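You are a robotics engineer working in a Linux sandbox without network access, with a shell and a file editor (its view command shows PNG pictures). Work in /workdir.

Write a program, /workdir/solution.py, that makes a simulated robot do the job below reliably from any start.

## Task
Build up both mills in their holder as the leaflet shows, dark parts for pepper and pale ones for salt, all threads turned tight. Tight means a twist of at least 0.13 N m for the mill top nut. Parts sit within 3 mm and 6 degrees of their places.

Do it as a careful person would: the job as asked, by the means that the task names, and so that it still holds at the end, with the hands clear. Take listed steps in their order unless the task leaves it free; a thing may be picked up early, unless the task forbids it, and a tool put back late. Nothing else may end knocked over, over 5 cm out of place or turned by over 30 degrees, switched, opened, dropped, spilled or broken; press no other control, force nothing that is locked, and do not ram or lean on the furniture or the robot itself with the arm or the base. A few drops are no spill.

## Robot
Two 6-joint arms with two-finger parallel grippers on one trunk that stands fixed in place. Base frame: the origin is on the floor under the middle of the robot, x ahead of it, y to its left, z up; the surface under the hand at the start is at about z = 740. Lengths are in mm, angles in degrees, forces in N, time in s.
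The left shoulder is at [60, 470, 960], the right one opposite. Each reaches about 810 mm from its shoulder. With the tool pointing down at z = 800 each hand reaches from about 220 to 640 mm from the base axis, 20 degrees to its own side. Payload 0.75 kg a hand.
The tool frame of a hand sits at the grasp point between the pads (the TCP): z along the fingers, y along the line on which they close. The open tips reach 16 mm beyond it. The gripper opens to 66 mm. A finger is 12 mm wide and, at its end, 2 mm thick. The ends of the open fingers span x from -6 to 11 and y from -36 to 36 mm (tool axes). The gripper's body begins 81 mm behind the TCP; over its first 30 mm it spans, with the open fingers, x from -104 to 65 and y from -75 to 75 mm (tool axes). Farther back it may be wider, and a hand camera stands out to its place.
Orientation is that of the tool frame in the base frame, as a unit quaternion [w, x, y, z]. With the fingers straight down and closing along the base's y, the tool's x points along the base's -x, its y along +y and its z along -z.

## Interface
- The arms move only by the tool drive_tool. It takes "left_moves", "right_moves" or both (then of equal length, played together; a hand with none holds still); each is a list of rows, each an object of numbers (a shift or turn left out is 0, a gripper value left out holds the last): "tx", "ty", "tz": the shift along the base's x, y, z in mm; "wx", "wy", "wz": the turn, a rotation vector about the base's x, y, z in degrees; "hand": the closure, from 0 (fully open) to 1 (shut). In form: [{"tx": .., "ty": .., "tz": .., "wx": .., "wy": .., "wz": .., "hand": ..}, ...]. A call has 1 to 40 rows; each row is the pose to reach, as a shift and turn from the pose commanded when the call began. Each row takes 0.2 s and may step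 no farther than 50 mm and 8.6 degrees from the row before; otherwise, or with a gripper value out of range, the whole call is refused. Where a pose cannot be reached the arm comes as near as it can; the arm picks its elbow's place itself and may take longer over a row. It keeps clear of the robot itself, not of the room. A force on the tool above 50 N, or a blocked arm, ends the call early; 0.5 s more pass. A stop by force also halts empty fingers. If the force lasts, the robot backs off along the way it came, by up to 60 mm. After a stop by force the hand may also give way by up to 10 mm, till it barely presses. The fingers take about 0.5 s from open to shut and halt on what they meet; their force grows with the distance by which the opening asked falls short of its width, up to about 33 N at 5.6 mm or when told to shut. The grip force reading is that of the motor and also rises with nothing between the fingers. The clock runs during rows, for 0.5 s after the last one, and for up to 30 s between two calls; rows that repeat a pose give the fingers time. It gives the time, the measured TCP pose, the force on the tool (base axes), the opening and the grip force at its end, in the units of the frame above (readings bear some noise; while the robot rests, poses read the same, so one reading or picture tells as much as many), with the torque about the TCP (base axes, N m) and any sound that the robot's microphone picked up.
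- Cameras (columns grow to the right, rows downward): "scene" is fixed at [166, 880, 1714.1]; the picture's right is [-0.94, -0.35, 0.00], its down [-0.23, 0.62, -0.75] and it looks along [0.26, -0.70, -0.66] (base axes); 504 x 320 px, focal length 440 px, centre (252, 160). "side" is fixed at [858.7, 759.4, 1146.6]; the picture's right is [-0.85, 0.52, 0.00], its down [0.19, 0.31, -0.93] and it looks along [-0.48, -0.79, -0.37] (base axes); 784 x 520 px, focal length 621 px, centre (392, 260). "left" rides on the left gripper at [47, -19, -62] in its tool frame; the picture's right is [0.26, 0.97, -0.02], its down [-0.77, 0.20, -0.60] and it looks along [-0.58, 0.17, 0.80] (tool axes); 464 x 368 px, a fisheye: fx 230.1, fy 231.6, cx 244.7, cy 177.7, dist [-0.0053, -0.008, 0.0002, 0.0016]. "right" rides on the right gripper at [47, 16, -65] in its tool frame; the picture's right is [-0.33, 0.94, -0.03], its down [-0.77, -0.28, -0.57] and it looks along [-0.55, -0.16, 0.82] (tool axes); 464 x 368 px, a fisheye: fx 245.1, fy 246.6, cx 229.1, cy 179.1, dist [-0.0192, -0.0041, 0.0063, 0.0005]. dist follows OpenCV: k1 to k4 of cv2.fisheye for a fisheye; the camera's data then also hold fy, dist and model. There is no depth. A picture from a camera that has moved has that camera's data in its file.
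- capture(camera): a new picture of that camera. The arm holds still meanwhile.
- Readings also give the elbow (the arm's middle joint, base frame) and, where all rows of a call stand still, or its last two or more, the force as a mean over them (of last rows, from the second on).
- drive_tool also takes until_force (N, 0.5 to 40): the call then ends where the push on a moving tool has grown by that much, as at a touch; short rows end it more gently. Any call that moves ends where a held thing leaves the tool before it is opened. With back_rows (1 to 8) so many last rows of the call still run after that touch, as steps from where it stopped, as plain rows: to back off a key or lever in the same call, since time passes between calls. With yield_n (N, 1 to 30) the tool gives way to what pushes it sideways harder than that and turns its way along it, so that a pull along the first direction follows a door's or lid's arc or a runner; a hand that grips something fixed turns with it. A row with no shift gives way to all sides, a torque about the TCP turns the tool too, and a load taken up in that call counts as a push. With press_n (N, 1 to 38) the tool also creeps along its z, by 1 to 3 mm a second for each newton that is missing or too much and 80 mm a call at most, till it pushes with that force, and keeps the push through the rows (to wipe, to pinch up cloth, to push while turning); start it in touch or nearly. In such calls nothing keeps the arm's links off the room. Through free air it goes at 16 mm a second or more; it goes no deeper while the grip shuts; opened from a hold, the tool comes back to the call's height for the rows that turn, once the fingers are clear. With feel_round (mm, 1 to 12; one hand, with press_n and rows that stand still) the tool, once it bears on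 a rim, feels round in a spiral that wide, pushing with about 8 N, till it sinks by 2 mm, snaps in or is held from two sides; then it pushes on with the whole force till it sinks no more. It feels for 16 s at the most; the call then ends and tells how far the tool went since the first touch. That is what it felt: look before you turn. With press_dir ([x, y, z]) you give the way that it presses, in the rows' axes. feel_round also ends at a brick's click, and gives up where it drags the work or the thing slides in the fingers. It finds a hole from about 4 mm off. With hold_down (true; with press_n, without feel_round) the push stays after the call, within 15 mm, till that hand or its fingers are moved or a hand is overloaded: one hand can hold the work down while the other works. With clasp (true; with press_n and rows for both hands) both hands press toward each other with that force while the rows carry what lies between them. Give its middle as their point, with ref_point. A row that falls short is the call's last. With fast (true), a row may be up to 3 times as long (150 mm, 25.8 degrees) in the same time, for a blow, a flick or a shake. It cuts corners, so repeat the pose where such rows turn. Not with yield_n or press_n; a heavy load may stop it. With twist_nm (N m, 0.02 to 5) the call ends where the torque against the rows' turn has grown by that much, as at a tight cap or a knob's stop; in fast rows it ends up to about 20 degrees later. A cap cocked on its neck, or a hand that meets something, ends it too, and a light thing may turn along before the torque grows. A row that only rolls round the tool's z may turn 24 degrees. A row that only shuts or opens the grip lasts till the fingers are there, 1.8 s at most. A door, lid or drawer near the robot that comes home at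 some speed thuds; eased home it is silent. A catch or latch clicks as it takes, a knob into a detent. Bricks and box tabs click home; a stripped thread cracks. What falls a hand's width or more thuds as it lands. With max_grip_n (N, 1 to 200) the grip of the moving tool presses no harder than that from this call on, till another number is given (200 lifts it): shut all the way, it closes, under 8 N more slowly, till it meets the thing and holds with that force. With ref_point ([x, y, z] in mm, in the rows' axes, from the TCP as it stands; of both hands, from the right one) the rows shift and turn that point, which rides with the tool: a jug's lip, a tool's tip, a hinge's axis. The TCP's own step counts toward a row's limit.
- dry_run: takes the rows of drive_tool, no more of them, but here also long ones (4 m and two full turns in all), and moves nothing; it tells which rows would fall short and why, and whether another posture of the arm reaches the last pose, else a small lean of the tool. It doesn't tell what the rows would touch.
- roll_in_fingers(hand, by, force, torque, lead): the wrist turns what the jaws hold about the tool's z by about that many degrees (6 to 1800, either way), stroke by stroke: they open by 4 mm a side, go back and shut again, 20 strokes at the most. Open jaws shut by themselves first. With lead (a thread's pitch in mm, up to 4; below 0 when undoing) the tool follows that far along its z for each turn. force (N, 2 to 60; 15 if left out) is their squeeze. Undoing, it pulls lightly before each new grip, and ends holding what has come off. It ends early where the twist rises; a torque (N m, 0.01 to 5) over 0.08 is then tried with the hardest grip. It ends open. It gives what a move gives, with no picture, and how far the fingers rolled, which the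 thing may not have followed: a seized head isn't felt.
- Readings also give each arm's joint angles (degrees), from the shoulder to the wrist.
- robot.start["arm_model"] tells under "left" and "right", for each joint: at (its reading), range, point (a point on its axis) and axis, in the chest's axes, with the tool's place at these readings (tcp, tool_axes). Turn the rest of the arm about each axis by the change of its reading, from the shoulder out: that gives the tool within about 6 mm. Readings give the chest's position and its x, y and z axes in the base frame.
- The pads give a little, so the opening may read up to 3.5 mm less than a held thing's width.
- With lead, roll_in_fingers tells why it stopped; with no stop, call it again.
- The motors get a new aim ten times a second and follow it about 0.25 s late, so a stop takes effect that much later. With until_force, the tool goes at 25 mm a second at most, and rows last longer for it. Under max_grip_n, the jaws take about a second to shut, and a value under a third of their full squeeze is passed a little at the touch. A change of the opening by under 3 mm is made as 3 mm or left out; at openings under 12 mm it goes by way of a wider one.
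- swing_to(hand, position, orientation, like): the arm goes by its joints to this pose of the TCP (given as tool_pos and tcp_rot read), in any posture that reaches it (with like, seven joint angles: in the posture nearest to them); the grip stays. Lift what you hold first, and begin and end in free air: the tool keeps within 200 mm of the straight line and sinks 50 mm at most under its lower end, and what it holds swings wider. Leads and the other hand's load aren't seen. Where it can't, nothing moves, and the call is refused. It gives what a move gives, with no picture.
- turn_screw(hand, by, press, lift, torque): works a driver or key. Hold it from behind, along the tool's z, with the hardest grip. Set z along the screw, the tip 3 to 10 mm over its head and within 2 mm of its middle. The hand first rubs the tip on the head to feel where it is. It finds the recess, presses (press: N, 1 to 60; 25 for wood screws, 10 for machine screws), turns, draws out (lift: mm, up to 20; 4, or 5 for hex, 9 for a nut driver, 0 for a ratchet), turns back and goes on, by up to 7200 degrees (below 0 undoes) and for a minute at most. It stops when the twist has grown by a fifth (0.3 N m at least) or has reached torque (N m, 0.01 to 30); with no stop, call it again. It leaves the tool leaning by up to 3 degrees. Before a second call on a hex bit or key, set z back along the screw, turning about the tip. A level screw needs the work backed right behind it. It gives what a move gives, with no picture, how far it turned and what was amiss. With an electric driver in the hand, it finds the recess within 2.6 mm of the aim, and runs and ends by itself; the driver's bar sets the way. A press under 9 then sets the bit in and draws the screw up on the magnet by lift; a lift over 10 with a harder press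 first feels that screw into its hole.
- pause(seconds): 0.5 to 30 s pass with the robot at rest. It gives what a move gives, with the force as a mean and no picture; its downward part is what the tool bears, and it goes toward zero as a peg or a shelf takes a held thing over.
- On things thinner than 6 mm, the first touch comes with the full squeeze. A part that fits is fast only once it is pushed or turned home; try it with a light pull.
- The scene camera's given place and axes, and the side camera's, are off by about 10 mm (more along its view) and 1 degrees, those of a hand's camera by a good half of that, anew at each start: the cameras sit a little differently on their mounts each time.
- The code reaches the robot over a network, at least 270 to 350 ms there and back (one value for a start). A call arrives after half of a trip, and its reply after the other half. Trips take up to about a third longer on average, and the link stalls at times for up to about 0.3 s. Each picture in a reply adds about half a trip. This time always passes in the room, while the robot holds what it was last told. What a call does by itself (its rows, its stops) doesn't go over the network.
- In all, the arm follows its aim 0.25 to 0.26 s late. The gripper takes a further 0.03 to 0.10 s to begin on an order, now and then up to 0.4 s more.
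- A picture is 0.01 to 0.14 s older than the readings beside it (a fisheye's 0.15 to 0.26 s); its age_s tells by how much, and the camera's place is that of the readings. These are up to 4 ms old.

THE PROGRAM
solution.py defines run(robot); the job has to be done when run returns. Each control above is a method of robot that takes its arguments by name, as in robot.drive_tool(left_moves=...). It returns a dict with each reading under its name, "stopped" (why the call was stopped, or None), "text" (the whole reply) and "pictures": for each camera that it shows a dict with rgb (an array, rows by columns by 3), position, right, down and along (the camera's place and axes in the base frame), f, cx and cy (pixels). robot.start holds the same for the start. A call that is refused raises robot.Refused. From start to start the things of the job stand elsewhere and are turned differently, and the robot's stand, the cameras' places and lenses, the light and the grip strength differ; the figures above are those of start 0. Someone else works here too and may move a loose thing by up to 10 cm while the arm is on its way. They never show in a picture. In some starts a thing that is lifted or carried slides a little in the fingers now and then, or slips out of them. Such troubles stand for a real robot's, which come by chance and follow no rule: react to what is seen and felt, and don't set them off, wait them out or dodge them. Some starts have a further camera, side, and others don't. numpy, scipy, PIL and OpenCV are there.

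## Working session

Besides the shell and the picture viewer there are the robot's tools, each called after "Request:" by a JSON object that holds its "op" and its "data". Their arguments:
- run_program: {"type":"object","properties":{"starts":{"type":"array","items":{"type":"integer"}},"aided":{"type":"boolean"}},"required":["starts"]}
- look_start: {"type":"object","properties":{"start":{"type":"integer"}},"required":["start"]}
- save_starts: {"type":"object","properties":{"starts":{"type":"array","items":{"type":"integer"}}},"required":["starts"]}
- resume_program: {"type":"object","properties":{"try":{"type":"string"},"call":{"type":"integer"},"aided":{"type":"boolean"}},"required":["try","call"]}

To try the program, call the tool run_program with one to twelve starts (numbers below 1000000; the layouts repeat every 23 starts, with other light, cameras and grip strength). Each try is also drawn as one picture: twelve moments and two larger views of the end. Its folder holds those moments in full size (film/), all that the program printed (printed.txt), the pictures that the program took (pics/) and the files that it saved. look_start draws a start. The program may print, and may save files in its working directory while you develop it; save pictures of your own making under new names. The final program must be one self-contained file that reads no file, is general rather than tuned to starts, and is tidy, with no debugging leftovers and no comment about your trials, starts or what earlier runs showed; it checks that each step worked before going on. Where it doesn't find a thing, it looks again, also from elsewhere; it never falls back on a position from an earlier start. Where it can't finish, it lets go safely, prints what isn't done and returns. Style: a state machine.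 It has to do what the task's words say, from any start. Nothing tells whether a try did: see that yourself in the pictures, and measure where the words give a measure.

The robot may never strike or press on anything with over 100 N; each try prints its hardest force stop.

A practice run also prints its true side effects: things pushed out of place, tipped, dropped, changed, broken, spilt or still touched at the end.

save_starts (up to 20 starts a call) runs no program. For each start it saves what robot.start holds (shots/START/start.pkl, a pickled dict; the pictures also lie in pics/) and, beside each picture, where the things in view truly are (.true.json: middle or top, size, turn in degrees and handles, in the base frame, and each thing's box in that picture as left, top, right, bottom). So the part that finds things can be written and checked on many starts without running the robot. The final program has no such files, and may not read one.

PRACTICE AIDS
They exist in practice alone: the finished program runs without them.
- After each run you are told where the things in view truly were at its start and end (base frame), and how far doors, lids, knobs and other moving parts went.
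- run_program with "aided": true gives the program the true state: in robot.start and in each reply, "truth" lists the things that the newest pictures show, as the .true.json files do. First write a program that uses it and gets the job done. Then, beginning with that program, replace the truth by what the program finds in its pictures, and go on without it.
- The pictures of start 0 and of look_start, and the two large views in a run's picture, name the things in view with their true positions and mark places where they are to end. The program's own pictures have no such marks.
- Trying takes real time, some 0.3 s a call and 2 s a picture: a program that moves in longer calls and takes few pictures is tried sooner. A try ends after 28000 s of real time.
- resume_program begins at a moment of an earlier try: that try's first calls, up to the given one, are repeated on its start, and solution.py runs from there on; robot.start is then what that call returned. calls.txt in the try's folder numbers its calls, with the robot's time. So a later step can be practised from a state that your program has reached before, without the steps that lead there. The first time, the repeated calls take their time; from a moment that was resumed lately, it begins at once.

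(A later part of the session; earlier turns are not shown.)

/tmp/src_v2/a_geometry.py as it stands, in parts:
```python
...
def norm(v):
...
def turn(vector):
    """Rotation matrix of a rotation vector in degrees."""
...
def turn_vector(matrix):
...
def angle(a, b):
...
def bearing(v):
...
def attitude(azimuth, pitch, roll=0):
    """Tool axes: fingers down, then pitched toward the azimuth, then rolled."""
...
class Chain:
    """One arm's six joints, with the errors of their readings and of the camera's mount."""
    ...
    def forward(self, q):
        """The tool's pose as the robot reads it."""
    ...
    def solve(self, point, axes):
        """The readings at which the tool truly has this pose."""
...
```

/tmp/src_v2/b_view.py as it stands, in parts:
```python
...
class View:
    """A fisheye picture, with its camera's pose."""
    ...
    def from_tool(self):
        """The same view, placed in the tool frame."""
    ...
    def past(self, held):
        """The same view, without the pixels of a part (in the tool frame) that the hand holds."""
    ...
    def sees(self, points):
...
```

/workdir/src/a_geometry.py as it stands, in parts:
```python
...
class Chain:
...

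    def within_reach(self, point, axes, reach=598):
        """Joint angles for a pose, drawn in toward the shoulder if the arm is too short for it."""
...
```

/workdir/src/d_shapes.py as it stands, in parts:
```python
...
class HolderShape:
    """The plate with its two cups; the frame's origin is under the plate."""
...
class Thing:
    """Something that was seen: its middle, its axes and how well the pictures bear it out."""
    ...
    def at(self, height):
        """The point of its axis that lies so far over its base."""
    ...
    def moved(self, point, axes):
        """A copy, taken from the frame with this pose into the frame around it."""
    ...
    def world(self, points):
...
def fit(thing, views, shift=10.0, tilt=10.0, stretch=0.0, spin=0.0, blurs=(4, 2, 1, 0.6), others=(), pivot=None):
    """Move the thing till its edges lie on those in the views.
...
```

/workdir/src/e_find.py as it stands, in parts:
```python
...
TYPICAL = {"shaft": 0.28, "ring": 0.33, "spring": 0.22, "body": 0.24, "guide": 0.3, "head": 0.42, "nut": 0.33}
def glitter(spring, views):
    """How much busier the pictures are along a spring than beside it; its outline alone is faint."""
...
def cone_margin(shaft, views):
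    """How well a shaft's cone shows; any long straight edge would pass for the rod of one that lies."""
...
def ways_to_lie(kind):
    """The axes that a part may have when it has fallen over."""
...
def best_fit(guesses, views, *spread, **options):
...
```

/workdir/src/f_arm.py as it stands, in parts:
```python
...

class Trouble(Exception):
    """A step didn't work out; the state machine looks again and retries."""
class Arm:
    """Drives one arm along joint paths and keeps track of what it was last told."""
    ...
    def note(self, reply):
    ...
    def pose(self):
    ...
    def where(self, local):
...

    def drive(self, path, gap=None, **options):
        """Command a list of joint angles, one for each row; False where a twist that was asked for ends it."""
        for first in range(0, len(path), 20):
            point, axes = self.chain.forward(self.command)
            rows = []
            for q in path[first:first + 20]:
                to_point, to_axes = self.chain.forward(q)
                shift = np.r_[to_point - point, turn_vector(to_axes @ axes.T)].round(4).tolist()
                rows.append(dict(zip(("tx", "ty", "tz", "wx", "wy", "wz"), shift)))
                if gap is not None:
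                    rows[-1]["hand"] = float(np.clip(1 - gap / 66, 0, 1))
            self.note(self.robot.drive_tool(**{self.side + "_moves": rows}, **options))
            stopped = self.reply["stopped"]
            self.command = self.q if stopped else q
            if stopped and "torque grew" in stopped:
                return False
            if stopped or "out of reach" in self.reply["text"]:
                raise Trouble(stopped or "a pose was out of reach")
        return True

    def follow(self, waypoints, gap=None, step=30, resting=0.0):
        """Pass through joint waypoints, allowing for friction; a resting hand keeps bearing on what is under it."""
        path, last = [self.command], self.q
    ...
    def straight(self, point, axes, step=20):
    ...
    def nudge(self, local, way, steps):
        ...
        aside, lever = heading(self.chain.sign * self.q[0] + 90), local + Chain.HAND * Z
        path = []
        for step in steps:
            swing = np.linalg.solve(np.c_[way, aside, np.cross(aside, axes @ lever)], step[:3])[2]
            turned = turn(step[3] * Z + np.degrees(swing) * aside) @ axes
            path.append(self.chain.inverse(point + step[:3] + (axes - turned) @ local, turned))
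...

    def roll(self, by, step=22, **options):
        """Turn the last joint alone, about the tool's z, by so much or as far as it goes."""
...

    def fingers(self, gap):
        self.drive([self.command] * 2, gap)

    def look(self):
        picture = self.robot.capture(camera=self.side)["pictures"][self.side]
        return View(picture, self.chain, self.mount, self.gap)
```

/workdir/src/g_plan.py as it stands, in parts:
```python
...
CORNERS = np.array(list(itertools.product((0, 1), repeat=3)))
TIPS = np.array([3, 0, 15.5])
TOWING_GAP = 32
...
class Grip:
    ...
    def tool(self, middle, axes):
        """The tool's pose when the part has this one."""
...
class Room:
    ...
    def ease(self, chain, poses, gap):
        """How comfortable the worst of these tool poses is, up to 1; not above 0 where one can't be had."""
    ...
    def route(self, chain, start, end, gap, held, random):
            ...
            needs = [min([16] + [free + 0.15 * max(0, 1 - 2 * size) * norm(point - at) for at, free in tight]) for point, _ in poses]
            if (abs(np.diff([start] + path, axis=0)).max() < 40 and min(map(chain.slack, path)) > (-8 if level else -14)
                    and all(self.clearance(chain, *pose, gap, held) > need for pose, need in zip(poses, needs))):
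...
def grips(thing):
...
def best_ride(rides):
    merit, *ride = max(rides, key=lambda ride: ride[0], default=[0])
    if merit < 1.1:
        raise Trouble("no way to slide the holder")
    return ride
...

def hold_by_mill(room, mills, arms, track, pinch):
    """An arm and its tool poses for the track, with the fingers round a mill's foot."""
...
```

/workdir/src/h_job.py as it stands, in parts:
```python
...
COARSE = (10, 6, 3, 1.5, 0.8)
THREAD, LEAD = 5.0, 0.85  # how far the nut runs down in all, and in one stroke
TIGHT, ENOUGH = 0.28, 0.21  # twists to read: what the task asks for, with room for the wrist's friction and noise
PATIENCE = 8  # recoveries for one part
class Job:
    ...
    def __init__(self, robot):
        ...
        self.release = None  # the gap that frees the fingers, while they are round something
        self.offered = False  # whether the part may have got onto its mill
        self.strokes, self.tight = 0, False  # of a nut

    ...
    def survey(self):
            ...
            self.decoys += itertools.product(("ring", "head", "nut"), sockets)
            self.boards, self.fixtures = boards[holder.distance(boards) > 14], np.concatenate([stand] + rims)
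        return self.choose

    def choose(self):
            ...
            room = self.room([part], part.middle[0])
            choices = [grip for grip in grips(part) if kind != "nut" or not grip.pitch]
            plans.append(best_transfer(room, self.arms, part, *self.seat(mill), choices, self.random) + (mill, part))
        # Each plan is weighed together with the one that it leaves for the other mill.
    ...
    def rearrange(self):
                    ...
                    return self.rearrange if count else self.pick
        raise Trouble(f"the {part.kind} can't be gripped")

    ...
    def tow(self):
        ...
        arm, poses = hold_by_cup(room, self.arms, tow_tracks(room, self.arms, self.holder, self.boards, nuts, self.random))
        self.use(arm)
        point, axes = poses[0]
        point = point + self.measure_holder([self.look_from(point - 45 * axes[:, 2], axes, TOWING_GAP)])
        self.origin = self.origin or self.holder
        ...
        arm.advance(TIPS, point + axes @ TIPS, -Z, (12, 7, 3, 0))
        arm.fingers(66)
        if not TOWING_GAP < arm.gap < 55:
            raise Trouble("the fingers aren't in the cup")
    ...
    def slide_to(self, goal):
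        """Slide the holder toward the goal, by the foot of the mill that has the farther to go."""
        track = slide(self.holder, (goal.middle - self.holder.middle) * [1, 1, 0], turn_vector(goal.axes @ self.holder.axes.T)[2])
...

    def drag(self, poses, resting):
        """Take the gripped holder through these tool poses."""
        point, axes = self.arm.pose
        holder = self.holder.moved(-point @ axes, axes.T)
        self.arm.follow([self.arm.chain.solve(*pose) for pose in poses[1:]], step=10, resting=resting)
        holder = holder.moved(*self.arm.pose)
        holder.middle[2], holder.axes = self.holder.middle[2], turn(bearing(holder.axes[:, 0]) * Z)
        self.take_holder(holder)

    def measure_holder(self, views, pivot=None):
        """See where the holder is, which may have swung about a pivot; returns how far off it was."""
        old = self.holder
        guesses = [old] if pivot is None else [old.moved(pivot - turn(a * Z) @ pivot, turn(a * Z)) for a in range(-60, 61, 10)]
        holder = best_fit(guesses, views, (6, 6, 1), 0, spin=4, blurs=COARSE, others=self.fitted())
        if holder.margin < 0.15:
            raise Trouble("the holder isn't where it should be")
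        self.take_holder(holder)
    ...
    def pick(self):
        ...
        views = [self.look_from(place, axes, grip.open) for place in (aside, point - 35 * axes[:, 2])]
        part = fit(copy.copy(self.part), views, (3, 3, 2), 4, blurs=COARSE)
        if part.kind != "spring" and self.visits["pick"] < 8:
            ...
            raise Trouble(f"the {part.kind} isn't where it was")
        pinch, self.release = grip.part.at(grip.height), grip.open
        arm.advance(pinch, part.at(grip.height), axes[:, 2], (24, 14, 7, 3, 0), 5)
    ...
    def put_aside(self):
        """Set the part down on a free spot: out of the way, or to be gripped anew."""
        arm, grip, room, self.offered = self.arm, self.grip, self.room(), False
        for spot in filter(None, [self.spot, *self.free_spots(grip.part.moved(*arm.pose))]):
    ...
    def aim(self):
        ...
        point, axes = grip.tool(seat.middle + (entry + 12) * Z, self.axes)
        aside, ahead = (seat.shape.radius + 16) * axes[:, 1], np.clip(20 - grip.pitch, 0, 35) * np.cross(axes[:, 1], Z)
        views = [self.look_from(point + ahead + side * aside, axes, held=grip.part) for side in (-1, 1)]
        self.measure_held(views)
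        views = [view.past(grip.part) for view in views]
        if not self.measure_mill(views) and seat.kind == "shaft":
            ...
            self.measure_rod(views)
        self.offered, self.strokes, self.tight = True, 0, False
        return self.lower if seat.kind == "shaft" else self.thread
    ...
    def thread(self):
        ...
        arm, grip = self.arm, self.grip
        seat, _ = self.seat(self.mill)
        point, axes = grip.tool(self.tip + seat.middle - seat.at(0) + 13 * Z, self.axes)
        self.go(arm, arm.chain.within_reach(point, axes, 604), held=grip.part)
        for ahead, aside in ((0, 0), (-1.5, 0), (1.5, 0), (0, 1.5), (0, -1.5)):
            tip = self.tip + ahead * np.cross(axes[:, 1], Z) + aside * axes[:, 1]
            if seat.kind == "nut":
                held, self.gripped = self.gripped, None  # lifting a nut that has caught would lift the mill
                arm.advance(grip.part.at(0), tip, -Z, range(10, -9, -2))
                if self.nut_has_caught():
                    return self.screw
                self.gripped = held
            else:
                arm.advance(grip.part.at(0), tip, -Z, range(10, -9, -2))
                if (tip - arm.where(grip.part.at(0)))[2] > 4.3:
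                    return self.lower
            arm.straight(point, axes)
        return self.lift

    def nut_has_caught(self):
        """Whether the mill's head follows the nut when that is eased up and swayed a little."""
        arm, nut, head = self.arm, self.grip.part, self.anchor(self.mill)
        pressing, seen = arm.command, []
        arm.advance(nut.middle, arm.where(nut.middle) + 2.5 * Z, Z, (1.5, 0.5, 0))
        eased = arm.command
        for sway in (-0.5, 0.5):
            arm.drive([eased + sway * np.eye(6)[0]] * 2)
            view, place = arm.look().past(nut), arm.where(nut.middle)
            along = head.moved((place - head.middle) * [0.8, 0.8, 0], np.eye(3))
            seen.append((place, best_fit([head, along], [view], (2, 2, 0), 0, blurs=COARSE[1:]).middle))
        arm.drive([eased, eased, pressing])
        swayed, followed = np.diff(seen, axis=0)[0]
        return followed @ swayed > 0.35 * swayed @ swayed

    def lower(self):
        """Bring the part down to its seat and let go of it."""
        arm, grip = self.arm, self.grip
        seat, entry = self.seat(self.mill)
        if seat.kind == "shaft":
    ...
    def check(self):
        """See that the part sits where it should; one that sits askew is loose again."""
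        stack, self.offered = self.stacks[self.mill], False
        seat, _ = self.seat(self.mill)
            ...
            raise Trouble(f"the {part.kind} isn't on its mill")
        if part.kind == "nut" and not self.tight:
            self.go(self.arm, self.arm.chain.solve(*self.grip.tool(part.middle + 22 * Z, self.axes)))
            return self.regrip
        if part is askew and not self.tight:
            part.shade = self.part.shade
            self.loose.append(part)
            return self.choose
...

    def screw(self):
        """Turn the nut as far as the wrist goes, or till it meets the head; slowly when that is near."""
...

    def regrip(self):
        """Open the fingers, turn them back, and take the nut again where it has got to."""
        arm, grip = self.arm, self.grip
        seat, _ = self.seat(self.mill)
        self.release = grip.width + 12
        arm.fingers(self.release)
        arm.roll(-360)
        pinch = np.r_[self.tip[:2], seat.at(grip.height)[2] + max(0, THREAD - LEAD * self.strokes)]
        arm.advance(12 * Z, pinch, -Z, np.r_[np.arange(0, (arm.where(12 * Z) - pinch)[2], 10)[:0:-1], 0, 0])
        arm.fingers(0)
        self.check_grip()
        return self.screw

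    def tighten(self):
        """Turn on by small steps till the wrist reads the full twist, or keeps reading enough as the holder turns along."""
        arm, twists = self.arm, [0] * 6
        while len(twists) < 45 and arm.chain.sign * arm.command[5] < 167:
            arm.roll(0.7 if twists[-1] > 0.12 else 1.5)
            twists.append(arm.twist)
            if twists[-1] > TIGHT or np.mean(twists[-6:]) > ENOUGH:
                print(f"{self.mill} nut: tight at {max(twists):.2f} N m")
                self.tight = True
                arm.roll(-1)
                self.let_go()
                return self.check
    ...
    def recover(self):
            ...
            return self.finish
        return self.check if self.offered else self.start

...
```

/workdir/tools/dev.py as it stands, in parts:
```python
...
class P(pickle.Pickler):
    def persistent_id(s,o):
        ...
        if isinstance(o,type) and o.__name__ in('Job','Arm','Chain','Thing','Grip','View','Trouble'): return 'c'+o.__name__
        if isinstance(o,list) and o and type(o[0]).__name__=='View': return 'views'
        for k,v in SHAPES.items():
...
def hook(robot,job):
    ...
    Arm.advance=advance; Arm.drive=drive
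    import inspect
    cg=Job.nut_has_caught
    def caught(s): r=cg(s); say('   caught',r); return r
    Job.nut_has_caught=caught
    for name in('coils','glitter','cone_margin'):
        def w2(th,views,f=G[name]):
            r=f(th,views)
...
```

```bash
cd /workdir && tools/lg 032_start17 60 280 'held' | cut -c1-220 | head -32; echo ...; tools/lg 032_start17 1030 2000 'held' | cut -c1-220 | tail -42; echo; tools/lg 032_start7 60 150 | cut -c1-220
```

```text
66 choose 0
 loose spring(591,42):1.62 shafts(648,-4):1.36 bodyp(586,264):1.36 headp(581,161):1.35 bodys(501,-449):1.29 ringp(668,94):1.22 guide(536,-398):1.06 guide(513,61):1.04 rings(450,-273)L19:1.02 heads(477,-350):1.00 shaftp(6
66 tow 0
69 holder holder [600.7 -202.3 745.7] mv [-0.1 1. 0.5] tilt 0.0 m 0.35 tf [-5.7 -1.7 14.3] tilt 0 dyaw -0
 adv 74 True (2.4 0.2 12.1) (1.2 -0.0 8.3) (0.3 1.1 4.4) (-0.4 0.6 0.5)
 ! 77 {} stopped in row 14 (right hand): the arm was blocked (hand on something outside)
 >> tow: stopped in row 14 (right hand): the arm was blocked (hand on something outside)
77 recover 0
79 start 0
83 survey 0
145 choose 0
 loose spring(591,42):1.40 bodyp(586,264):1.36 shafts(648,-4):1.27 headp(581,161):1.25 bodys(501,-449):1.24 ringp(668,94):1.19 guide(512,61):1.07 heads(477,-350):1.04 rings(449,-272)L18:1.03 shaftp(626,-344):1.02 guide(5
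145 tow 0
148 holder holder [421.2 -96.9 746.] mv [-0.5 0.9 0.4] tilt 0.0 m 0.40 tf [-5.2 -1.1 14.] tilt 0 dyaw -0
 adv 153 True (0.5 -1.1 11.1) (-1.5 -0.8 4.3) (-0.5 0.3 1.8) (0.8 1.5 1.6)
 ! 154 {} stopped in row 1 (right hand): the force on the tool passed its limit at 50 N (the readings are from after the stop)
 >> tow: stopped in row 1 (right hand): the force on the tool passed its limit at 50 N (the readings are from after the stop)
154 recover 0
156 start 0
160 survey 0
222 choose 0
 loose spring(591,42):1.54 shafts(648,-5):1.39 headp(581,161):1.36 bodyp(586,264):1.31 bodys(501,-449):1.28 ringp(668,94):1.23 guide(536,-398):1.06 guide(513,61):1.04 shaftp(626,-344):1.03 heads(477,-350):1.02 rings(449,
222 tow 0
225 holder holder [421.7 -96.9 746.] mv [-0.3 0.8 0.3] tilt 0.0 m 0.40 tf [-5.7 -1.1 14.] tilt 0 dyaw -0
 adv 230 True (0.4 -1.3 11.5) (-1.2 -0.9 6.3) (-1.3 -0.9 2.6) (-0.6 -0.2 -0.3)
239 holder holder [364.4 -43.8 745.9] mv [-52.6 -31.4 -0.1] tilt 0.0 m 0.37 tf [-5.4 -0.2 14.1] tilt 0 dyaw 0
239 choose 0
239 tow 0
241 holder holder [364.4 -43.6 745.9] mv [0. 0.2 -0.] tilt 0.0 m 0.41 tf [-5.4 -0.4 14.1] tilt 0 dyaw 0
 adv 246 True (1.2 -0.6 12.6) (0.1 0.2 6.9) (-0.0 0.2 2.9) (-0.3 0.1 0.1)
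254 holder holder [347.7 -29.1 746.1] mv [-53.9 -27.8 0.3] tilt 0.0 m 0.35 tf [-4.7 0.1 13.9] tilt 0 dyaw 0
254 choose 0
...
1035 check 13
1039 mill head [304.4 2.7 889.7] mv [0.6 0.4 0.1] tilt 0.8 m 0.42 tf [-6.4 -0.7 -0.7] tilt 0
1039 check nut [304.7 2.5 916.9] mv [-0. -0.1 0.2] tilt 0.4 m 0.33 tf [-6.7 -0.5 -0.9] tilt 0
1039 holder holder [348.1 -29.1 746.1] mv [48.8 22. -0.] tilt 0.0 m 0.46 tf [-5.1 -0.9 13.9] tilt 0 dyaw 1
1039 choose 14
1039 put_back 14
1041 holder holder [349.3 -30.4 746.3] mv [1.2 -1.4 0.1] tilt 0.0 m 0.29 tf [-6.3 0.4 13.7] tilt 0 dyaw 0
 adv 1046 True (0.9 31.0 20.3) (0.1 21.5 12.3) (-0.3 12.5 6.7) (0.3 5.5 3.7) (0.0 -0.1 -0.5)
1054 holder holder [466.8 -144. 746.2] mv [48.2 28.5 -0.1] tilt 0.0 m 0.25 tf [-5.8 0. 13.8] tilt 0 dyaw 0
1054 put_back 14
1059 holder holder [466. -143.1 746.7] mv [-0.8 0.9 0.5] tilt 0.0 m 0.30 tf [-5. -0.9 13.3] tilt 0 dyaw 0
 adv 1064 True (-23.9 19.7 18.0) (-15.0 12.0 12.3) (-9.0 8.2 7.3) (-3.5 2.9 3.2) (-0.5 0.3 0.8)
1072 holder holder [566.8 -162.4 746.9] mv [36.7 27.8 0.2] tilt 0.0 m 0.48 tf [-5.8 -1.6 13.1] tilt 0 dyaw -0
1072 put_back 14
1074 holder holder [567.1 -162.9 746.3] mv [0.3 -0.4 -0.6] tilt 0.0 m 0.34 tf [-6.1 -1.1 13.7] tilt 0 dyaw -0
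 adv 1079 True (-25.0 16.5 25.3) (-17.6 9.0 12.6) (-11.0 5.3 6.0) (-4.4 1.7 2.2) (-0.1 0.3 0.2)
1086 holder holder [566.4 -162.6 746.2] mv [32.9 28.4 -0.1] tilt 0.0 m 0.47 tf [-5.4 -1.4 13.8] tilt 0 dyaw -0
1086 put_back 14
1088 holder holder [567.1 -163.1 746.6] mv [0.7 -0.5 0.5] tilt 0.0 m 0.35 tf [-6.1 -0.9 13.4] tilt 0 dyaw -0
 adv 1093 True (-25.9 16.1 23.8) (-17.7 9.9 13.6) (-10.9 4.7 6.2) (-4.3 2.5 3.1) (0.3 0.1 0.1)
1100 holder holder [565.7 -162.3 746.4] mv [35.2 27.7 -0.2] tilt 0.0 m 0.50 tf [-4.7 -1.7 13.6] tilt 0 dyaw -0
1100 put_back 14
1102 holder holder [567. -163.3 746.6] mv [1.3 -1. 0.1] tilt 0.0 m 0.35 tf [-6. -0.7 13.4] tilt 0 dyaw -0
 adv 1107 True (-26.6 15.8 21.9) (-17.3 9.8 13.8) (-10.6 5.6 7.4) (-3.6 2.2 3.3) (-0.7 0.6 0.3)
1114 holder holder [566.2 -162.6 746.5] mv [34.5 29.1 -0.] tilt 0.0 m 0.47 tf [-5.2 -1.4 13.5] tilt 0 dyaw -0
1114 put_back 14
1116 holder holder [566.9 -163. 746.7] mv [0.7 -0.4 0.2] tilt 0.0 m 0.35 tf [-5.9 -1. 13.3] tilt 0 dyaw -0
 adv 1121 True (-25.1 16.9 25.4) (-17.5 9.4 13.7) (-11.3 4.5 6.3) (-4.1 3.2 3.7) (-0.1 1.0 0.2)
1128 holder holder [567.1 -163.1 746.4] mv [36. 27.1 -0.3] tilt 0.0 m 0.50 tf [-6.1 -0.9 13.6] tilt 0 dyaw -0
1128 put_back 14
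1130 holder holder [567.2 -163.5 746.4] mv [0.1 -0.5 -0.] tilt 0.0 m 0.34 tf [-6.2 -0.5 13.6] tilt 0 dyaw -0
 adv 1135 True (-25.5 15.5 22.9) (-17.5 10.0 14.4) (-11.5 5.3 7.3) (-4.1 2.0 1.6) (0.4 -0.1 0.1)
1142 holder holder [566.6 -163.1 746.4] mv [35.8 27.3 -0.1] tilt 0.0 m 0.50 tf [-5.6 -1.9 13.6] tilt 0 dyaw -0
1142 put_back 14
1142 finish 14
 >> pepper mill: built up and tight
 >> salt mill: built up and tight
 >> not done: the holder is still 52 mm from its old place

66 choose 0
 loose bodyp(426,361):1.66 bodys(392,-157)L90:1.56 headp(411,249):1.50 shaftp(581,177):1.34 ringp(495,-233):1.31 guide(477,224):1.23 guide(528,378):1.02 heads(458,-403):0.99 spring(619,197):0.97 rings(566,-227):0.93 spri
66 tow 0
69 holder holder [536.4 -54.8 739.3] mv [-0.7 -0.9 -0.5] tilt 0.0 m 0.37 tf [3.6 4.8 13.7] tilt 0 dyaw 0
 adv 74 True (0.0 -1.4 9.8) (0.4 0.7 7.7) (-0.7 -0.0 2.9) (-1.1 -0.8 0.7)
83 holder holder [337.2 -1. 740.9] mv [20.7 32.5 1.5] tilt 0.0 m 0.08 tf [38.8 -3. 12.1] tilt 0 dyaw 0
 >> tow: the holder isn't where it should be
83 recover 0
83 start 0
87 survey 0
149 choose 0
 loose bodyp(426,361):1.78 bodys(393,-157)L91:1.65 headp(411,249):1.48 ringp(495,-233):1.31 guide(477,224):1.29 shaftp(581,176):1.18 guide(528,378):1.06 heads(458,-403):1.02 shafts(616,-191):0.99 spring(619,197):0.94 rin
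149 tow 0
152 holder holder [372.4 -6.5 739.6] mv [-1. -0.2 -0.1] tilt 0.0 m 0.39 tf [3.6 2.5 13.4] tilt 0 dyaw 1
 adv 157 True (0.7 -0.3 12.0) (0.7 -0.8 6.6) (-0.2 -0.6 3.5) (-0.6 -1.1 0.1)
165 holder holder [319.5 -27.6 739.7] mv [-29.5 -39. 0.1] tilt 0.0 m 0.37 tf [3.5 2.6 13.3] tilt 0 dyaw 1
```

View /workdir/runs/032_start17/film.png

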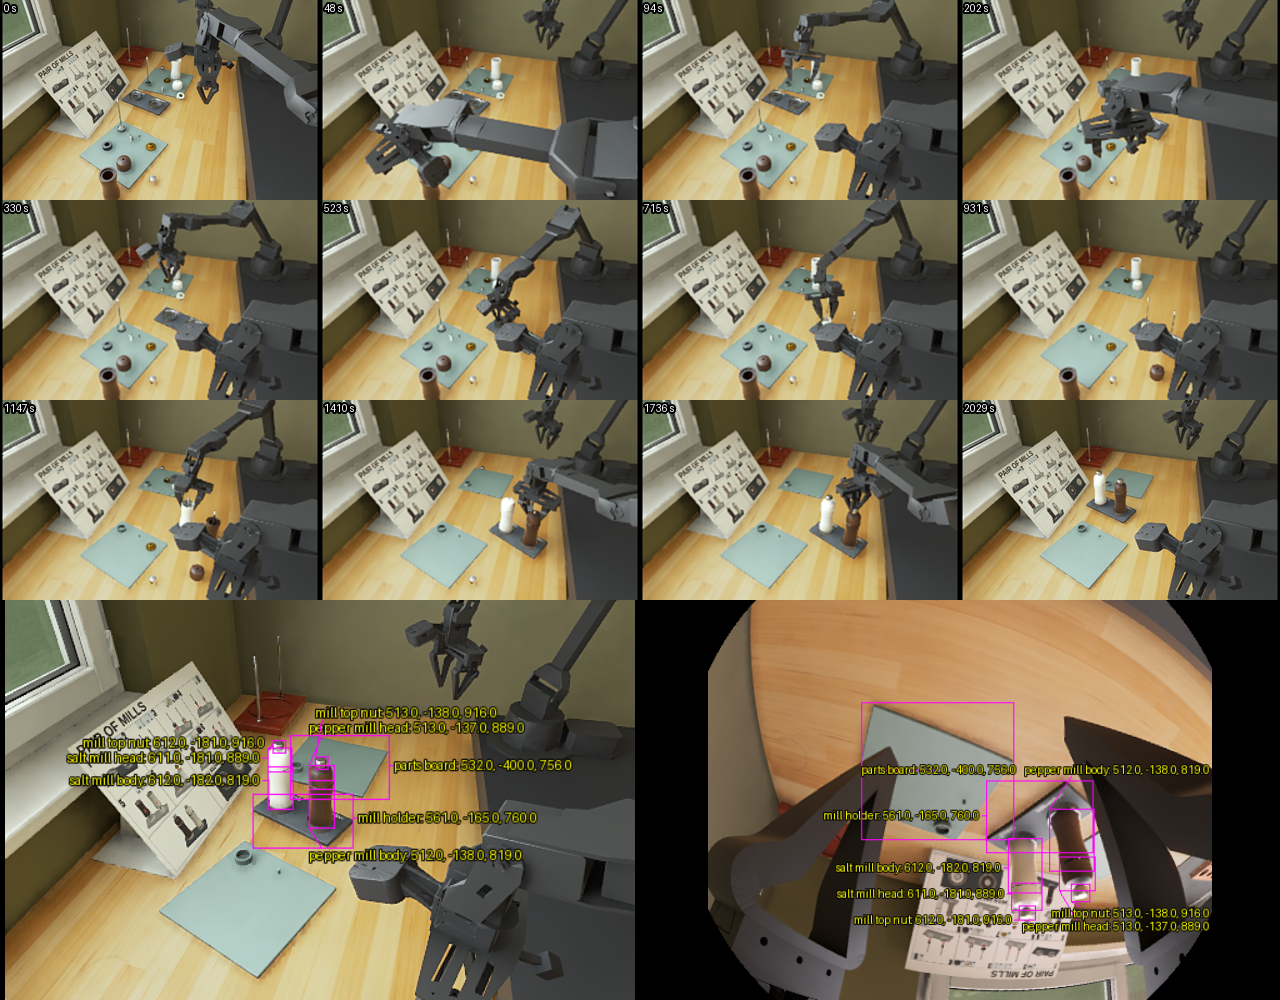

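```bash
cd /workdir && tools/py <<'EOF'
M={m[0]:m for m in moves('032_start17')}
job,_=job_at('032_start17',66)
for n in (74,75,76,77,78,152,153,154,155,230,231,232,1080,1081):
    r=job.robot.C[n][3]; m=M[n]; print(n,len(m[2]),m[2][0],m[2][-1],'q',m[4],r[m[1]+'_contact_force'],r[m[1]+'_finger_gap'])
print(M[77][2][10:16])
job,_=job_at('032_start17',1072); self=job; goal=job.origin
track = slide(self.holder, (goal.middle - self.holder.middle) * [1, 1, 0], turn_vector(goal.axes @ self.holder.axes.T)[2])
for far in(0,700):
 for cup in HolderShape.CUPS.values():
    arm,poses=hold_by_mill(self.room(self.built(),far), self.room((),far), self.arms, track, self.holder.world(cup+32*Z)); print(far,cup,arm.side,len(poses),poses[0][0],poses[0][1][:,2])
F=[]
for d in sorted(glob.glob('/workdir/runs/03[02]_*')):
    for n,name,kw,r in items(d+'/calls.pkl'):
        for s in('left','right'):
            if s+'_contact_force' in r and s+'_moves' in kw: F.append((norm(np.array(r[s+'_contact_force'])),r[s+'_joint angles'][3],d[-8:],n))
for f in sorted(F)[::-1][:25]: print('%.0f el%.0f %s %d'%f,end='; ')
EOF
```

```text
74 2 [30.5 52.1 58.6  0.4 64.9  2.5] [30.5 52.5 58.7  0.4 64.6  2.4] q [30.4 52.7 59.1  0.4 64.6  2.5] [-11.6, -7.5, 5.0] 31.9
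75 3 [30.5 52.5 58.7  0.4 64.6  2.4] [30.5 52.5 58.7  0.4 64.6  2.4] q [30.3 52.7 58.7  0.3 64.9  2.6] [-8.9, -5.6, 8.6] 45.1
76 21 [30.5 52.5 58.7  0.4 64.6  2.4] [48.  38.6 84.5 -1.8 51.9 20.9] q [40.9 39.3 84.5 -3.7 51.5 20.8] [19.9, -7.0, 5.4] 47.9
77 15 [48.  38.6 84.5 -1.8 51.9 20.9] [61.7 39.9 83.3 -3.5 53.1 35.2] q [53.1 39.5 84.1 -5.5 52.9 34.2] [6.7, 11.8, 0.7] 47.9
78 3 [53.1 39.5 84.1 -5.5 52.9 34.2] [53.1 39.5 84.1 -5.5 52.9 34.2] q [52.8 39.5 84.2 -5.7 52.8 34. ] [2.6, 3.9, -1.1] 24.4
152 2 [40.7 51.1 59.9  0.5 70.5  2.4] [40.7 51.3 59.9  0.5 69.9  2.4] q [40.6 51.9 60.1  0.4 70.2  2.2] [1.8, 1.1, 3.5] 31.9
153 2 [40.7 51.3 59.9  0.5 69.9  2.4] [40.6 51.5 60.   0.5 69.6  2.4] q [40.6 51.9 60.2  0.4 69.6  2.1] [-0.3, 0.2, 3.9] 31.9
154 3 [40.6 51.5 60.   0.5 69.6  2.4] [40.6 51.5 60.   0.5 69.6  2.4] q [40.4 51.8 60.   0.4 70.   1.9] [-11.9, -11.5, 0.1] 46.6
155 3 [40.4 51.8 60.   0.4 70.   1.9] [40.4 51.8 60.   0.4 70.   1.9] q [40.4 51.7 60.1  0.2 69.9  1.9] [-5.1, -5.7, 1.4] 23.5
230 2 [40.6 51.5 59.8  0.5 70.   2.4] [40.6 51.7 59.9  0.5 69.4  2.4] q [40.6 52.1 60.1  0.3 70.   2. ] [3.9, 2.3, 10.0] 31.9
231 3 [40.6 51.7 59.9  0.5 69.4  2.4] [40.6 51.7 59.9  0.5 69.4  2.4] q [40.4 51.9 60.1  0.3 69.9  1.8] [-1.6, -2.9, 9.6] 44.9
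232 21 [40.6 51.7 59.9  0.5 69.4  2.4] [54.  48.8 65.5  0.5 67.1 28.5] q [48.5 48.6 65.9 -1.4 67.4 26.2] [5.4, -14.9, 10.2] 46.8
1080 3 [ 53.8  54.8  70.2 -64.7  70.5 119.2] [ 53.8  54.8  70.2 -64.7  70.5 119.2] q [ 53.8  53.8  71.3 -64.1  69.6 118. ] [-8.2, -8.9, 4.9] 48.5
1081 12 [ 53.8  54.8  70.2 -64.7  70.5 119.2] [ 48.   49.4  80.7 -72.1  60.6 123.2] q [ 52.5  48.8  80.8 -70.4  60.1 121.7] [-9.6, 11.3, 5.5] 48.3
[[58.8 39.1 84.2 -3.2 52.5 32.2]
 [59.8 39.4 83.9 -3.3 52.7 33.2]
 [60.8 39.7 83.6 -3.4 52.9 34.2]
 [61.7 39.9 83.3 -3.5 53.1 35.2]
 [61.7 39.9 83.3 -3.5 53.1 35.2]]
0 [-52.3   5.5  21.4] right 11 [ 510.5 -130.2  808.7] [ 0.7 -0.4 -0.5]
0 [52.3  5.5 21.4] right 9 [ 610.5 -186.1  807.6] [ 0.7  0.6 -0.4]
700 [-52.3   5.5  21.4] right 11 [ 510.5 -130.2  808.7] [ 0.7 -0.4 -0.5]
700 [52.3  5.5 21.4] right 11 [ 610.5 -186.1  807.6] [ 0.7  0.6 -0.4]
30 el36 0_start1 379; 30 el35 0_start1 378; 30 el32 0_start2 354; 30 el74 _start17 1048; 30 el39 0_start1 383; 30 el66 _start17 1049; 29 el34 0_start1 377; 29 el39 0_start1 434; 29 el37 0_start3 456; 29 el43 0_start2 366; 29 el38 0_start1 381; 29 el38 0_start1 382; 29 el41 0_start1 436; 29 el38 0_start2 358; 29 el40 0_start1 435; 28 el44 0_start1 387; 28 el38 0_start3 458; 28 el40 0_start2 361; 28 el41 0_start3 461; 28 el42 0_start1 438; 28 el42 0_start2 365; 28 el42 0_start2 364; 28 el41 _start13 747; 28 el44 0_start3 466; 28 el44 0_start2 339; 
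```

```bash
cd /workdir && cp -r src /tmp/src_v3 && cat tools/ed.py && cd tools && python3 - <<'EOF'
from ed import *
# A: joint limits
rep('a_geometry','''    def within_reach(self''','''    def passes(self, q, wrist):
        """Whether the arm can pass through this posture, with its wrist bent by so many degrees at least."""
        return (q > [-172, -102, 12, -172, wrist, -172]).all() and (q < self.HIGH + 3).all()

    def within_reach(self''')
rep('g_plan','''and min(map(chain.slack, path)) > (-8 if level else -14)''','''and all(chain.passes(q, 6 if level else 0) for q in path)''')
sub('f_arm','    def drive(self','    def follow(self','''    def drive(self, path, gap=None, **options):
        """Command joint angles and the fingers' gap, row by row; False where a twist that was asked for ends it."""
        plan = list(zip(np.minimum(path, Chain.HIGH + 3.5), np.broadcast_to(gap, len(path))))
        for first in range(0, len(plan), 20):
            point, axes = self.chain.forward(self.command)
            rows = []
            for q, gap in plan[first:first + 20]:
                to_point, to_axes = self.chain.forward(q)
                shift = np.r_[to_point - point, turn_vector(to_axes @ axes.T)].round(4).tolist()
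                rows.append(dict(zip(("tx", "ty", "tz", "wx", "wy", "wz"), shift)))
                if gap is not None:
                    rows[-1]["hand"] = float(np.clip(1 - gap / 66, 0, 1))
            self.note(self.robot.drive_tool(**{self.side + "_moves": rows}, **options))
            stopped = self.reply["stopped"] or "out of reach" in self.reply["text"] and "a pose was out of reach"
            self.command = self.q if stopped else q
            if stopped and "torque grew" not in stopped:
                raise Trouble(stopped)
            if stopped or self.twist > options.get("twist_nm", np.inf):
                return False
        return True

''')
rep('f_arm','''        path = []
        for step in steps:
            swing = np.linalg.solve(np.c_[way, aside, np.cross(aside, axes @ lever)], step[:3])[2]
''','''        across, path = np.cross(way, aside), []
        gain = np.cross(aside, axes @ lever) @ across
        for step in steps:
            swing = step[:3] @ across * gain / max(abs(gain), 100) ** 2
''')
rep('f_arm','''    def roll(self''','''    def bear(self, degrees):
        """Order the shoulder so far beyond where it is, and the elbow to match: the hand presses straight down."""
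        share = 1 - Chain.UPPER * np.sin(np.radians(self.q[1] + Chain.BEND)) / norm((self.pose[0] - self.chain.shoulder)[:2])
        end = np.r_[self.command[0], self.q[1] + degrees, self.q[2] + degrees * share, self.command[3:]]
        self.drive(np.linspace(self.command, end, 4)[1:])

    def roll(self''')
rep('f_arm','''    def fingers(self, gap):
        self.drive([self.command] * 2, gap)
''','''    def fingers(self, gap, steps=1):
        self.drive([self.command] * (steps + 1), np.r_[np.linspace(self.gap, gap, steps + 1)[1:], gap])
''')
EOF
grep -n "out of reach" -A0 /workdir/runs/032_start10/calls.txt | head -3; tools=1; /workdir/tools/py <<'EOF'
job,_=job_at('032_start10',518)
import re
t=job.robot.C[519][3]['text']; print(t)
print(job.robot.C[524][3]['text'][:300])
job,_=job_at('032_start17',66); print(job.robot.C[77][3]['text'])
EOF
```

```text
def sub(f,a,b,new):
    f='/workdir/src/'+f; s=open(f).read(); assert s.count(a)==1,(a,s.count(a)); i=s.index(a); j=s.index(b,i+1) if b else len(s); open(f,'w').write(s[:i]+new+s[j:])
def rep(f,a,new):
    f='/workdir/src/'+f; s=open(f).read(); assert s.count(a)==1,(a,s.count(a)); open(f,'w').write(s.replace(a,new))
time_s: 902.9
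left_tool_pos: [281.6, 369.7, 1000.5]
left_tcp_rot: [0.001, 0.215, 0.977, 0.001]
left_contact_force: [6.7, -2.8, 1.1]
left_moment: [-0.2, -0.2, 0.06]
left_finger_gap: 66.0
left_finger_force: 0.0
left_joint angles: [24.4, -20.7, 0.0, 122.5, -0.1, 78.1, -0.4]
left_elbow: [14.1, 491.1, 1262.2]
right_tool_pos: [456.5, -271.2, 867.4]
right_tcp_rot: [-0.403, -0.051, 0.913, -0.03]
right_contact_force: [24.7, 9.4, -4.1]
right_moment: [0.04, 0.19, -0.03]
right_finger_gap: 45.1
right_finger_force: 32.9
right_joint angles: [21.8, 60.3, 0.0, 40.3, 13.2, 125.5, 18.6]
right_elbow: [329.1, -362.0, 1056.9]
right hand out of reach, approached as far as the arm can: row 15 (row 15: joint 5 at its end (1 is at the shoulder); short by 18.0 mm and 6.0 degrees)
right joints allow a turn about the tool's z of: [150.0, -190.0]
chest position: [0.1, 0.1, 960.2]
chest axes: [[1.0, 0.0, 0.0], [0.0, 1.0, 0.0], [0.0, 0.0, 1.0]]
taken
time_s: 170.8
left_tool_pos: [280.0, 370.7, 1000.1]
left_tcp_rot: [-0.001, 0.215, 0.977, 0.002]
left_contact_force: [1.2, -1.0, 0.7]
left_moment: [0.09, -0.01, -0.01]
left_finger_gap: 65.9
left_finger_force: 0.0
left_joint angles: [24.5, -21.0, 0.0, 122.8, -0.2, 78.3, -0.4]
left_elbow: [12.9, 490.9, 1261.1]
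right_tool_pos: [372.1, -79.8, 788.7]
right_tcp_rot: [0.049, -0.191, 0.98, -0.007]
right_contact_force: [6.7, 11.8, 0.7]
right_moment: [-0.93, -0.2, -0.16]
right_finger_gap: 47.9
right_finger_force: 0.1
right_joint angles: [53.1, 39.5, 0.0, 84.0, -5.5, 52.9, 34.2]
right_elbow: [201.9, -281.1, 1152.8]
right joints allow a turn about the tool's z of: [140.0, -210.0]
chest position: [-0.2, -0.1, 959.9]
chest axes: [[1.0, 0.0, 0.0001], [0.0, 1.0, -0.0001], [-0.0001, 0.0001, 1.0]]
stops so far: 1
stopped in row 14 (right hand): the arm was blocked (hand on something outside); the commanded pose is now the measured oneTraceback (most recent call last):
  File "<stdin>", line 3, in <module>
  File "/workdir/tools/ed.py", line 4, in rep
    f='/workdir/src/'+f; s=open(f).read(); assert s.count(a)==1,(a,s.count(a)); open(f,'w').write(s.replace(a,new))
                           ~~~~^^^
FileNotFoundError: [Errno 2] No such file or directory: '/workdir/src/a_geometry'
```

```bash
cd /workdir/tools && sed -i "s|f='/workdir/src/'+f;|f='/workdir/src/'+f+'.py'*('.' not in f);|" ed.py && python3 - <<'EOF'
from ed import *
rep('a_geometry','''    def within_reach(self''','''    def passes(self, q, wrist):
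        """Whether the arm can pass through this posture, with its wrist bent by so many degrees at least."""
        return (q > [-172, -102, 12, -172, wrist, -172]).all() and (q < self.HIGH + 3).all()

    def within_reach(self''')
rep('g_plan','''and min(map(chain.slack, path)) > (-8 if level else -14)''','''and all(chain.passes(q, 6 if level else 0) for q in path)''')
sub('f_arm','    def drive(self','    def follow(self','''    def drive(self, path, gap=None, **options):
        """Command joint angles and the fingers' gap, row by row; False where a twist that was asked for ends it."""
        plan = list(zip(np.minimum(path, Chain.HIGH + 3.5), np.broadcast_to(gap, len(path))))
        for first in range(0, len(plan), 20):
            point, axes = self.chain.forward(self.command)
            rows = []
            for q, gap in plan[first:first + 20]:
                to_point, to_axes = self.chain.forward(q)
                shift = np.r_[to_point - point, turn_vector(to_axes @ axes.T)].round(4).tolist()
                rows.append(dict(zip(("tx", "ty", "tz", "wx", "wy", "wz"), shift)))
                if gap is not None:
                    rows[-1]["hand"] = float(np.clip(1 - gap / 66, 0, 1))
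            self.note(self.robot.drive_tool(**{self.side + "_moves": rows}, **options))
            stopped = self.reply["stopped"] or "out of reach" in self.reply["text"] and "a pose was out of reach"
            self.command = self.q if stopped else q
            if stopped and "torque grew" not in stopped:
                raise Trouble(stopped)
            if stopped or self.twist > options.get("twist_nm", np.inf):
                return False
        return True

''')
rep('f_arm','''        path = []
        for step in steps:
            swing = np.linalg.solve(np.c_[way, aside, np.cross(aside, axes @ lever)], step[:3])[2]
''','''        across, path = np.cross(way, aside), []
        gain = np.cross(aside, axes @ lever) @ across
        for step in steps:
            swing = step[:3] @ across * gain / max(abs(gain), 100) ** 2
''')
rep('f_arm','''    def roll(self''','''    def bear(self, degrees):
        """Order the shoulder so far beyond where it is, and the elbow to match: the hand presses straight down."""
        elbow = Chain.UPPER * np.sin(np.radians(self.q[1] + Chain.BEND))
        share = 1 - elbow / norm((self.pose[0] - self.chain.shoulder)[:2])
        end = np.r_[self.command[0], self.q[1] + degrees, self.q[2] + degrees * share, self.command[3:]]
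        self.drive(np.linspace(self.command, end, 4)[1:])

    def roll(self''')
rep('f_arm','''    def fingers(self, gap):
        self.drive([self.command] * 2, gap)
''','''    def fingers(self, gap, steps=1):
        self.drive([self.command] * (steps + 1), np.r_[np.linspace(self.gap, gap, steps + 1)[1:], gap])
''')
# ---- job
H='h_job'
sub(H,'THREAD, LEAD =','TIGHT, ENOUGH','''EASE, TOUCH, PRESS = -0.8, 0.2, 1.5  # how the hand bears on a nut, in degrees of the shoulder; PRESS is about 5 N
''')
rep(H,'''        self.offered = False  # whether the part may have got onto its mill
''','''        self.checks = 0  # looks that are left for a part that may have got onto its mill
''')
rep(H,'''np.concatenate([stand] + rims)
        return self.choose''','''np.concatenate([stand] + rims)
        return self.check if self.checks else self.choose''')
rep(H,'''            choices = [grip for grip in grips(part) if kind != "nut" or not grip.pitch]
''','''            choices = [grip for grip in grips(part) if abs(grip.pitch) <= {"nut": 0, "shaft": 66}.get(kind, 48)]
''')
rep(H,'''        arm.fingers(66)
        if not TOWING_GAP''','''        arm.fingers(60, 8)
        if not TOWING_GAP''')
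sub(H,'''        """Slide the holder toward the goal, by the foot''','''        self.use(arm)
        point, axes = poses[0]
        self.measure_holder''','''        """Slide the holder toward the goal by the foot of a mill, if may be of the one that has the farther to go."""
        holder, farthest = self.holder, max(goal.middle[0], self.holder.middle[0]) + 50
        track = slide(holder, (goal.middle - holder.middle) * [1, 1, 0], turn_vector(goal.axes @ holder.axes.T)[2])
        arm, poses, pinch = hold_by_mill(self.room(self.built(), farthest), self.room((), farthest), self.arms, track)
''')
sub('g_plan','def hold_by_mill',None,'''def hold_by_mill(room, mills, arms, track):
    """An arm and its tool poses for the track, with the fingers round a mill's foot, and that place on the holder."""
    rides = []
    for arm, azimuth, pitch, cup in itertools.product(arms, range(-150, 151, 10), (58, 64), HolderShape.CUPS.values()):
        axes, pinch = attitude(azimuth, pitch), track[0].world(cup + 32 * Z)
        if mills.ease(arm.chain, [(pinch - back * axes[:, 2], axes) for back in (12, 60)], 66) > 0.3:
            merit, *ride = riding(room, arm, track, pinch - 12 * axes[:, 2], axes, 66)
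            rides.append((merit * norm(track[-1].world(cup) - track[0].world(cup)) / 12, *ride, cup + 32 * Z))
    return best_ride(rides)
''')
rep('g_plan','''    merit, *ride = max(rides, key=lambda ride: ride[0], default=[0])
    if merit < 1.1:
''','''    merit, *ride = max((ride for ride in rides if len(ride[2]) > 1), key=lambda ride: ride[0], default=[0])
    if not merit:
''')
sub(H,'    def drag(self','    def measure_holder','''    def drag(self, poses, resting):
        """Take the gripped holder through these tool poses, make up for what the arm trails, and stop pulling."""
        arm, path = self.arm, [self.arm.chain.solve(*pose) for pose in poses[1:]]
        point, axes = arm.pose
        holder = self.holder.moved(-point @ axes, axes.T)
        try:
            arm.follow(path, step=10, resting=resting)
            arm.drive(np.linspace(arm.command, arm.command + (path[-1] - arm.q) * BASE, 7)[1:])
        except Trouble as trouble:
            print(f"the holder slides hard: {trouble}")
        arm.follow([arm.q], step=15)
        holder = holder.moved(*arm.pose)
        holder.middle[2], holder.axes = self.holder.middle[2], turn(bearing(holder.axes[:, 0]) * Z)
        self.take_holder(holder)

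''')
rep('f_arm','class Trouble(','''BASE = np.eye(6)[0]  # a turn of the first joint alone


class Trouble(''')
sub(H,'''        part = fit(copy.copy(self.part), views, (3, 3, 2), 4, blurs=COARSE)''','''        pinch, self.release = grip.part''','''        shifts = range(-8, 9, 4) if self.part.kind == "spring" else [0]  # one coil passes for the next
        part = best_fit([self.part.moved(up * self.part.axis, np.eye(3)) for up in shifts], views, (3, 3, 2), 4, blurs=COARSE)
        ways = [np.eye(3)] + ways_to_lie(part.kind) if part.margin < 0.7 * TYPICAL[part.kind] else []
        guesses = [Thing(part.kind, part.middle, way, part.scale) for way in ways + [part.axes @ turn(180 * X)]]
        other = best_fit(guesses, views, 3, 8, blurs=COARSE)
        turned = 10 < angle(other.axis, part.axis) < (150 if part.kind == "spring" else 181)
        if turned and other.margin > max(part.margin + 0.05, 0.6 * TYPICAL[part.kind]) and self.visits["pick"] < 8:
            self.part.middle, self.part.axes = other.middle, other.axes
            return self.choose
        self.decoys.append((part.kind, self.part.middle))
        margin = cone_margin(part, views) if part.kind == "shaft" and part.tilt > 40 else part.margin
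        if margin < 0.5 * TYPICAL[part.kind] or part.floor < self.table - 9 or part.kind == "spring" and glitter(part, views) < 0.2:
            raise Trouble(f"the {part.kind} isn't where it was")
''')
rep(H,'''        arm, grip, room, self.offered = self.arm, self.grip, self.room(), False''','''        arm, grip, room, self.checks = self.arm, self.grip, self.room(), 0''')
sub(H,'''        aside, ahead = (seat.shape.radius + 16)''','''        self.measure_held(views)
        views = [view.past''','''        sight, target = arm.view.past(grip.part).from_tool(), seat.at(0) + np.outer(entry - np.arange(0, 30, 3), Z)
        views = []
        for side in (-1, 1):
            places = [point + ahead * np.cross(axes[:, 1], Z) + side * (seat.shape.radius + aside) * axes[:, 1]
                      for aside in (16, 30, 45) for ahead in (np.clip(20 - grip.pitch, 0, 35), 0, -25)]
            place = max(places, key=lambda place: min(0.6, sight.sees((target - place) @ axes).mean()))
            views.append(self.look_from(place, axes, held=grip.part))
''')
rep(H,'self.offered, self.strokes, self.tight = True, 0, False','self.checks, self.strokes, self.tight = 2, 1, False')
rep('f_arm','''        return View(picture, self.chain, self.mount, self.gap)''','''        self.view = View(picture, self.chain, self.mount, self.gap)
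        return self.view''')
rep('f_arm','''        self.command = self.q

''','''        self.command, self.view = self.q, None

''')
sub(H,'''        self.go(arm, arm.chain.within_reach(point, axes, 604), held=grip.part)
        for ahead, aside in''','    def lower(self','''        self.go(arm, arm.chain.within_reach(point, axes, 604), held=grip.part)
        for ahead, aside in ((0, 0), (-1.5, 0), (1.5, 0), (0, 1.5), (0, -1.5)):
            tip = self.tip + ahead * np.cross(axes[:, 1], Z) + aside * axes[:, 1]
            if seat.kind == "nut":
                held, self.gripped = self.gripped, None  # lifting a nut that has caught would lift the mill
                arm.advance(grip.part.at(0), tip, -Z, range(10, -7, -2))
                arm.bear(TOUCH)
                arm.roll(360)
                self.part = grip.part.moved(*arm.pose)
                if (tip - self.part.at(0))[2] < 10 and self.nut_has_caught():
                    return self.regrip
                self.gripped = held
                arm.roll(-360)
            else:
                arm.advance(grip.part.at(0), tip, -Z, range(10, -9, -2))
                if (tip - arm.where(grip.part.at(0)))[2] > 4.3:
                    return self.lower
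            arm.straight(point, axes)
        return self.lift

    def nut_has_caught(self):
        """Whether the shaft holds the nut back when the arm sways gently, or else the mill's head goes along."""
        arm, nut, head = self.arm, self.grip.part, self.anchor(self.mill)
        arm.advance(nut.middle, arm.where(nut.middle) + 1.5 * Z, Z, (1, 0))
        eased, seen = arm.command, []
        for sway in (-0.5, 0.5):
            arm.drive([eased + sway * BASE] * 2)
            view, place = arm.look().past(nut), arm.where(nut.middle)
            along = head.moved((place - head.middle) * [0.8, 0.8, 0], np.eye(3))
            seen.append((place, best_fit([head, along], [view], (2, 2, 0), 0, blurs=COARSE[1:]).middle))
        arm.drive([eased] * 2)
        swayed, followed = np.diff(seen, axis=0)[0, :, :2]
        return norm(swayed) < 4 or followed @ swayed > 0.35 * swayed @ swayed

''')
sub(H,'''        stack, self.offered = self.stacks[self.mill], False''','''        seat, _ = self.seat(self.mill)
        views = self.inspect''','''        stack, self.checks = self.stacks[self.mill], self.checks - 1
''')
sub(H,'''        if part.kind == "nut" and not self.tight:''','''        if part is askew and not''','''        if part.kind == "nut" and not self.tight:
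            self.part, self.checks = part, 2
            self.go(self.arm, self.arm.chain.within_reach(*self.grip.tool(part.middle + 22 * Z, self.axes), 604))
            return self.regrip
        self.checks = 0
''')
sub(H,'    def screw(self','    def tighten(self','''    def regrip(self):
        """Open the fingers, turn them back, see where the nut has got to and take it again."""
        arm, self.release = self.arm, self.grip.width + 14
        arm.bear(EASE)
        arm.fingers(self.release)
        arm.roll(-360)
        self.part = fit(Thing("nut", self.part.middle, np.eye(3), self.part.scale), [arm.look()], (3, 3, 1.5), 0, blurs=COARSE)
        if self.part.margin < 0.15:
            raise Trouble("the nut isn't where it was")
        pinch = self.part.at(self.grip.height)
        arm.advance(NUT_PINCH, pinch, -Z, np.r_[np.arange(0, (arm.where(NUT_PINCH) - pinch)[2], 10)[:0:-1], 0, 0])
        arm.fingers(0)
        self.check_grip()
        return self.screw

    def screw(self):
        """Bear down, so that the holder stays put, and turn the nut till it meets the head; slowly when that is near."""
        self.strokes += 1
        if self.strokes > 15:
            raise Trouble("the nut doesn't get tight")
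        self.arm.bear(PRESS)
        return self.regrip if self.arm.roll(360, 22 if self.strokes <= 5 else 7, twist_nm=0.15) else self.tighten

''')
rep(H,'''        arm, twists = self.arm, [0] * 6
''','''        arm, twists = self.arm, [0] * 6
        arm.bear(PRESS)
''')
rep(H,'''                arm.roll(-1)
''','''                arm.follow([arm.q])
''')
rep(H,'return self.check if self.offered else self.start','return self.check if self.checks == 2 else self.start')
rep('g_plan','''TIPS = np.array([3, 0, 15.5])''','''TIPS, NUT_PINCH = np.array([[3, 0, 15.5], [0.5, 0, 10]])''')
rep(H,'''        raise Trouble(f"the {part.kind} can't be gripped")''','''        self.decoys.append((part.kind, part.middle))
        raise Trouble(f"the {part.kind} can't be gripped")''')
s=open('dev.py').read()
s=s.replace("        if isinstance(o,list) and o and type(o[0])","        if type(o).__name__=='View': return 'views'\n        if isinstance(o,list) and o and type(o[0])")
s=s.replace("    import inspect\n","""    import inspect
    br=Arm.bear
    def bear(s,d):
        p=s.pose[0]; br(s,d); say('   bear',d,s.pose[0]-p,'F',s.reply[s.side+'_contact_force'][2],'gap',s.gap,[t['yaw'] for t in robot.truth if 'holder' in t['name']])
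    Arm.bear=bear
""")
open('dev.py','w').write(s)
EOF
grep -n offered ../src/*.py; grep -n "choose 12" ../runs/032_start{23,8,13,7}/dev.txt; python3 mk.py -r 032_start23 638 -s 'job.visits["recover"]>1 or name=="put_back"'
```

```text
../runs/032_start23/dev.txt:294:638 1236s choose 12
../runs/032_start23/dev.txt:355:813 1822s choose 12
../runs/032_start23/dev.txt:378:844 1879s choose 12
../runs/032_start8/dev.txt:358:849 1647s choose 12
../runs/032_start13/dev.txt:348:766 1440s choose 12
../runs/032_start7/dev.txt:325:740 1393s choose 12
resume (638, 'choose')
```

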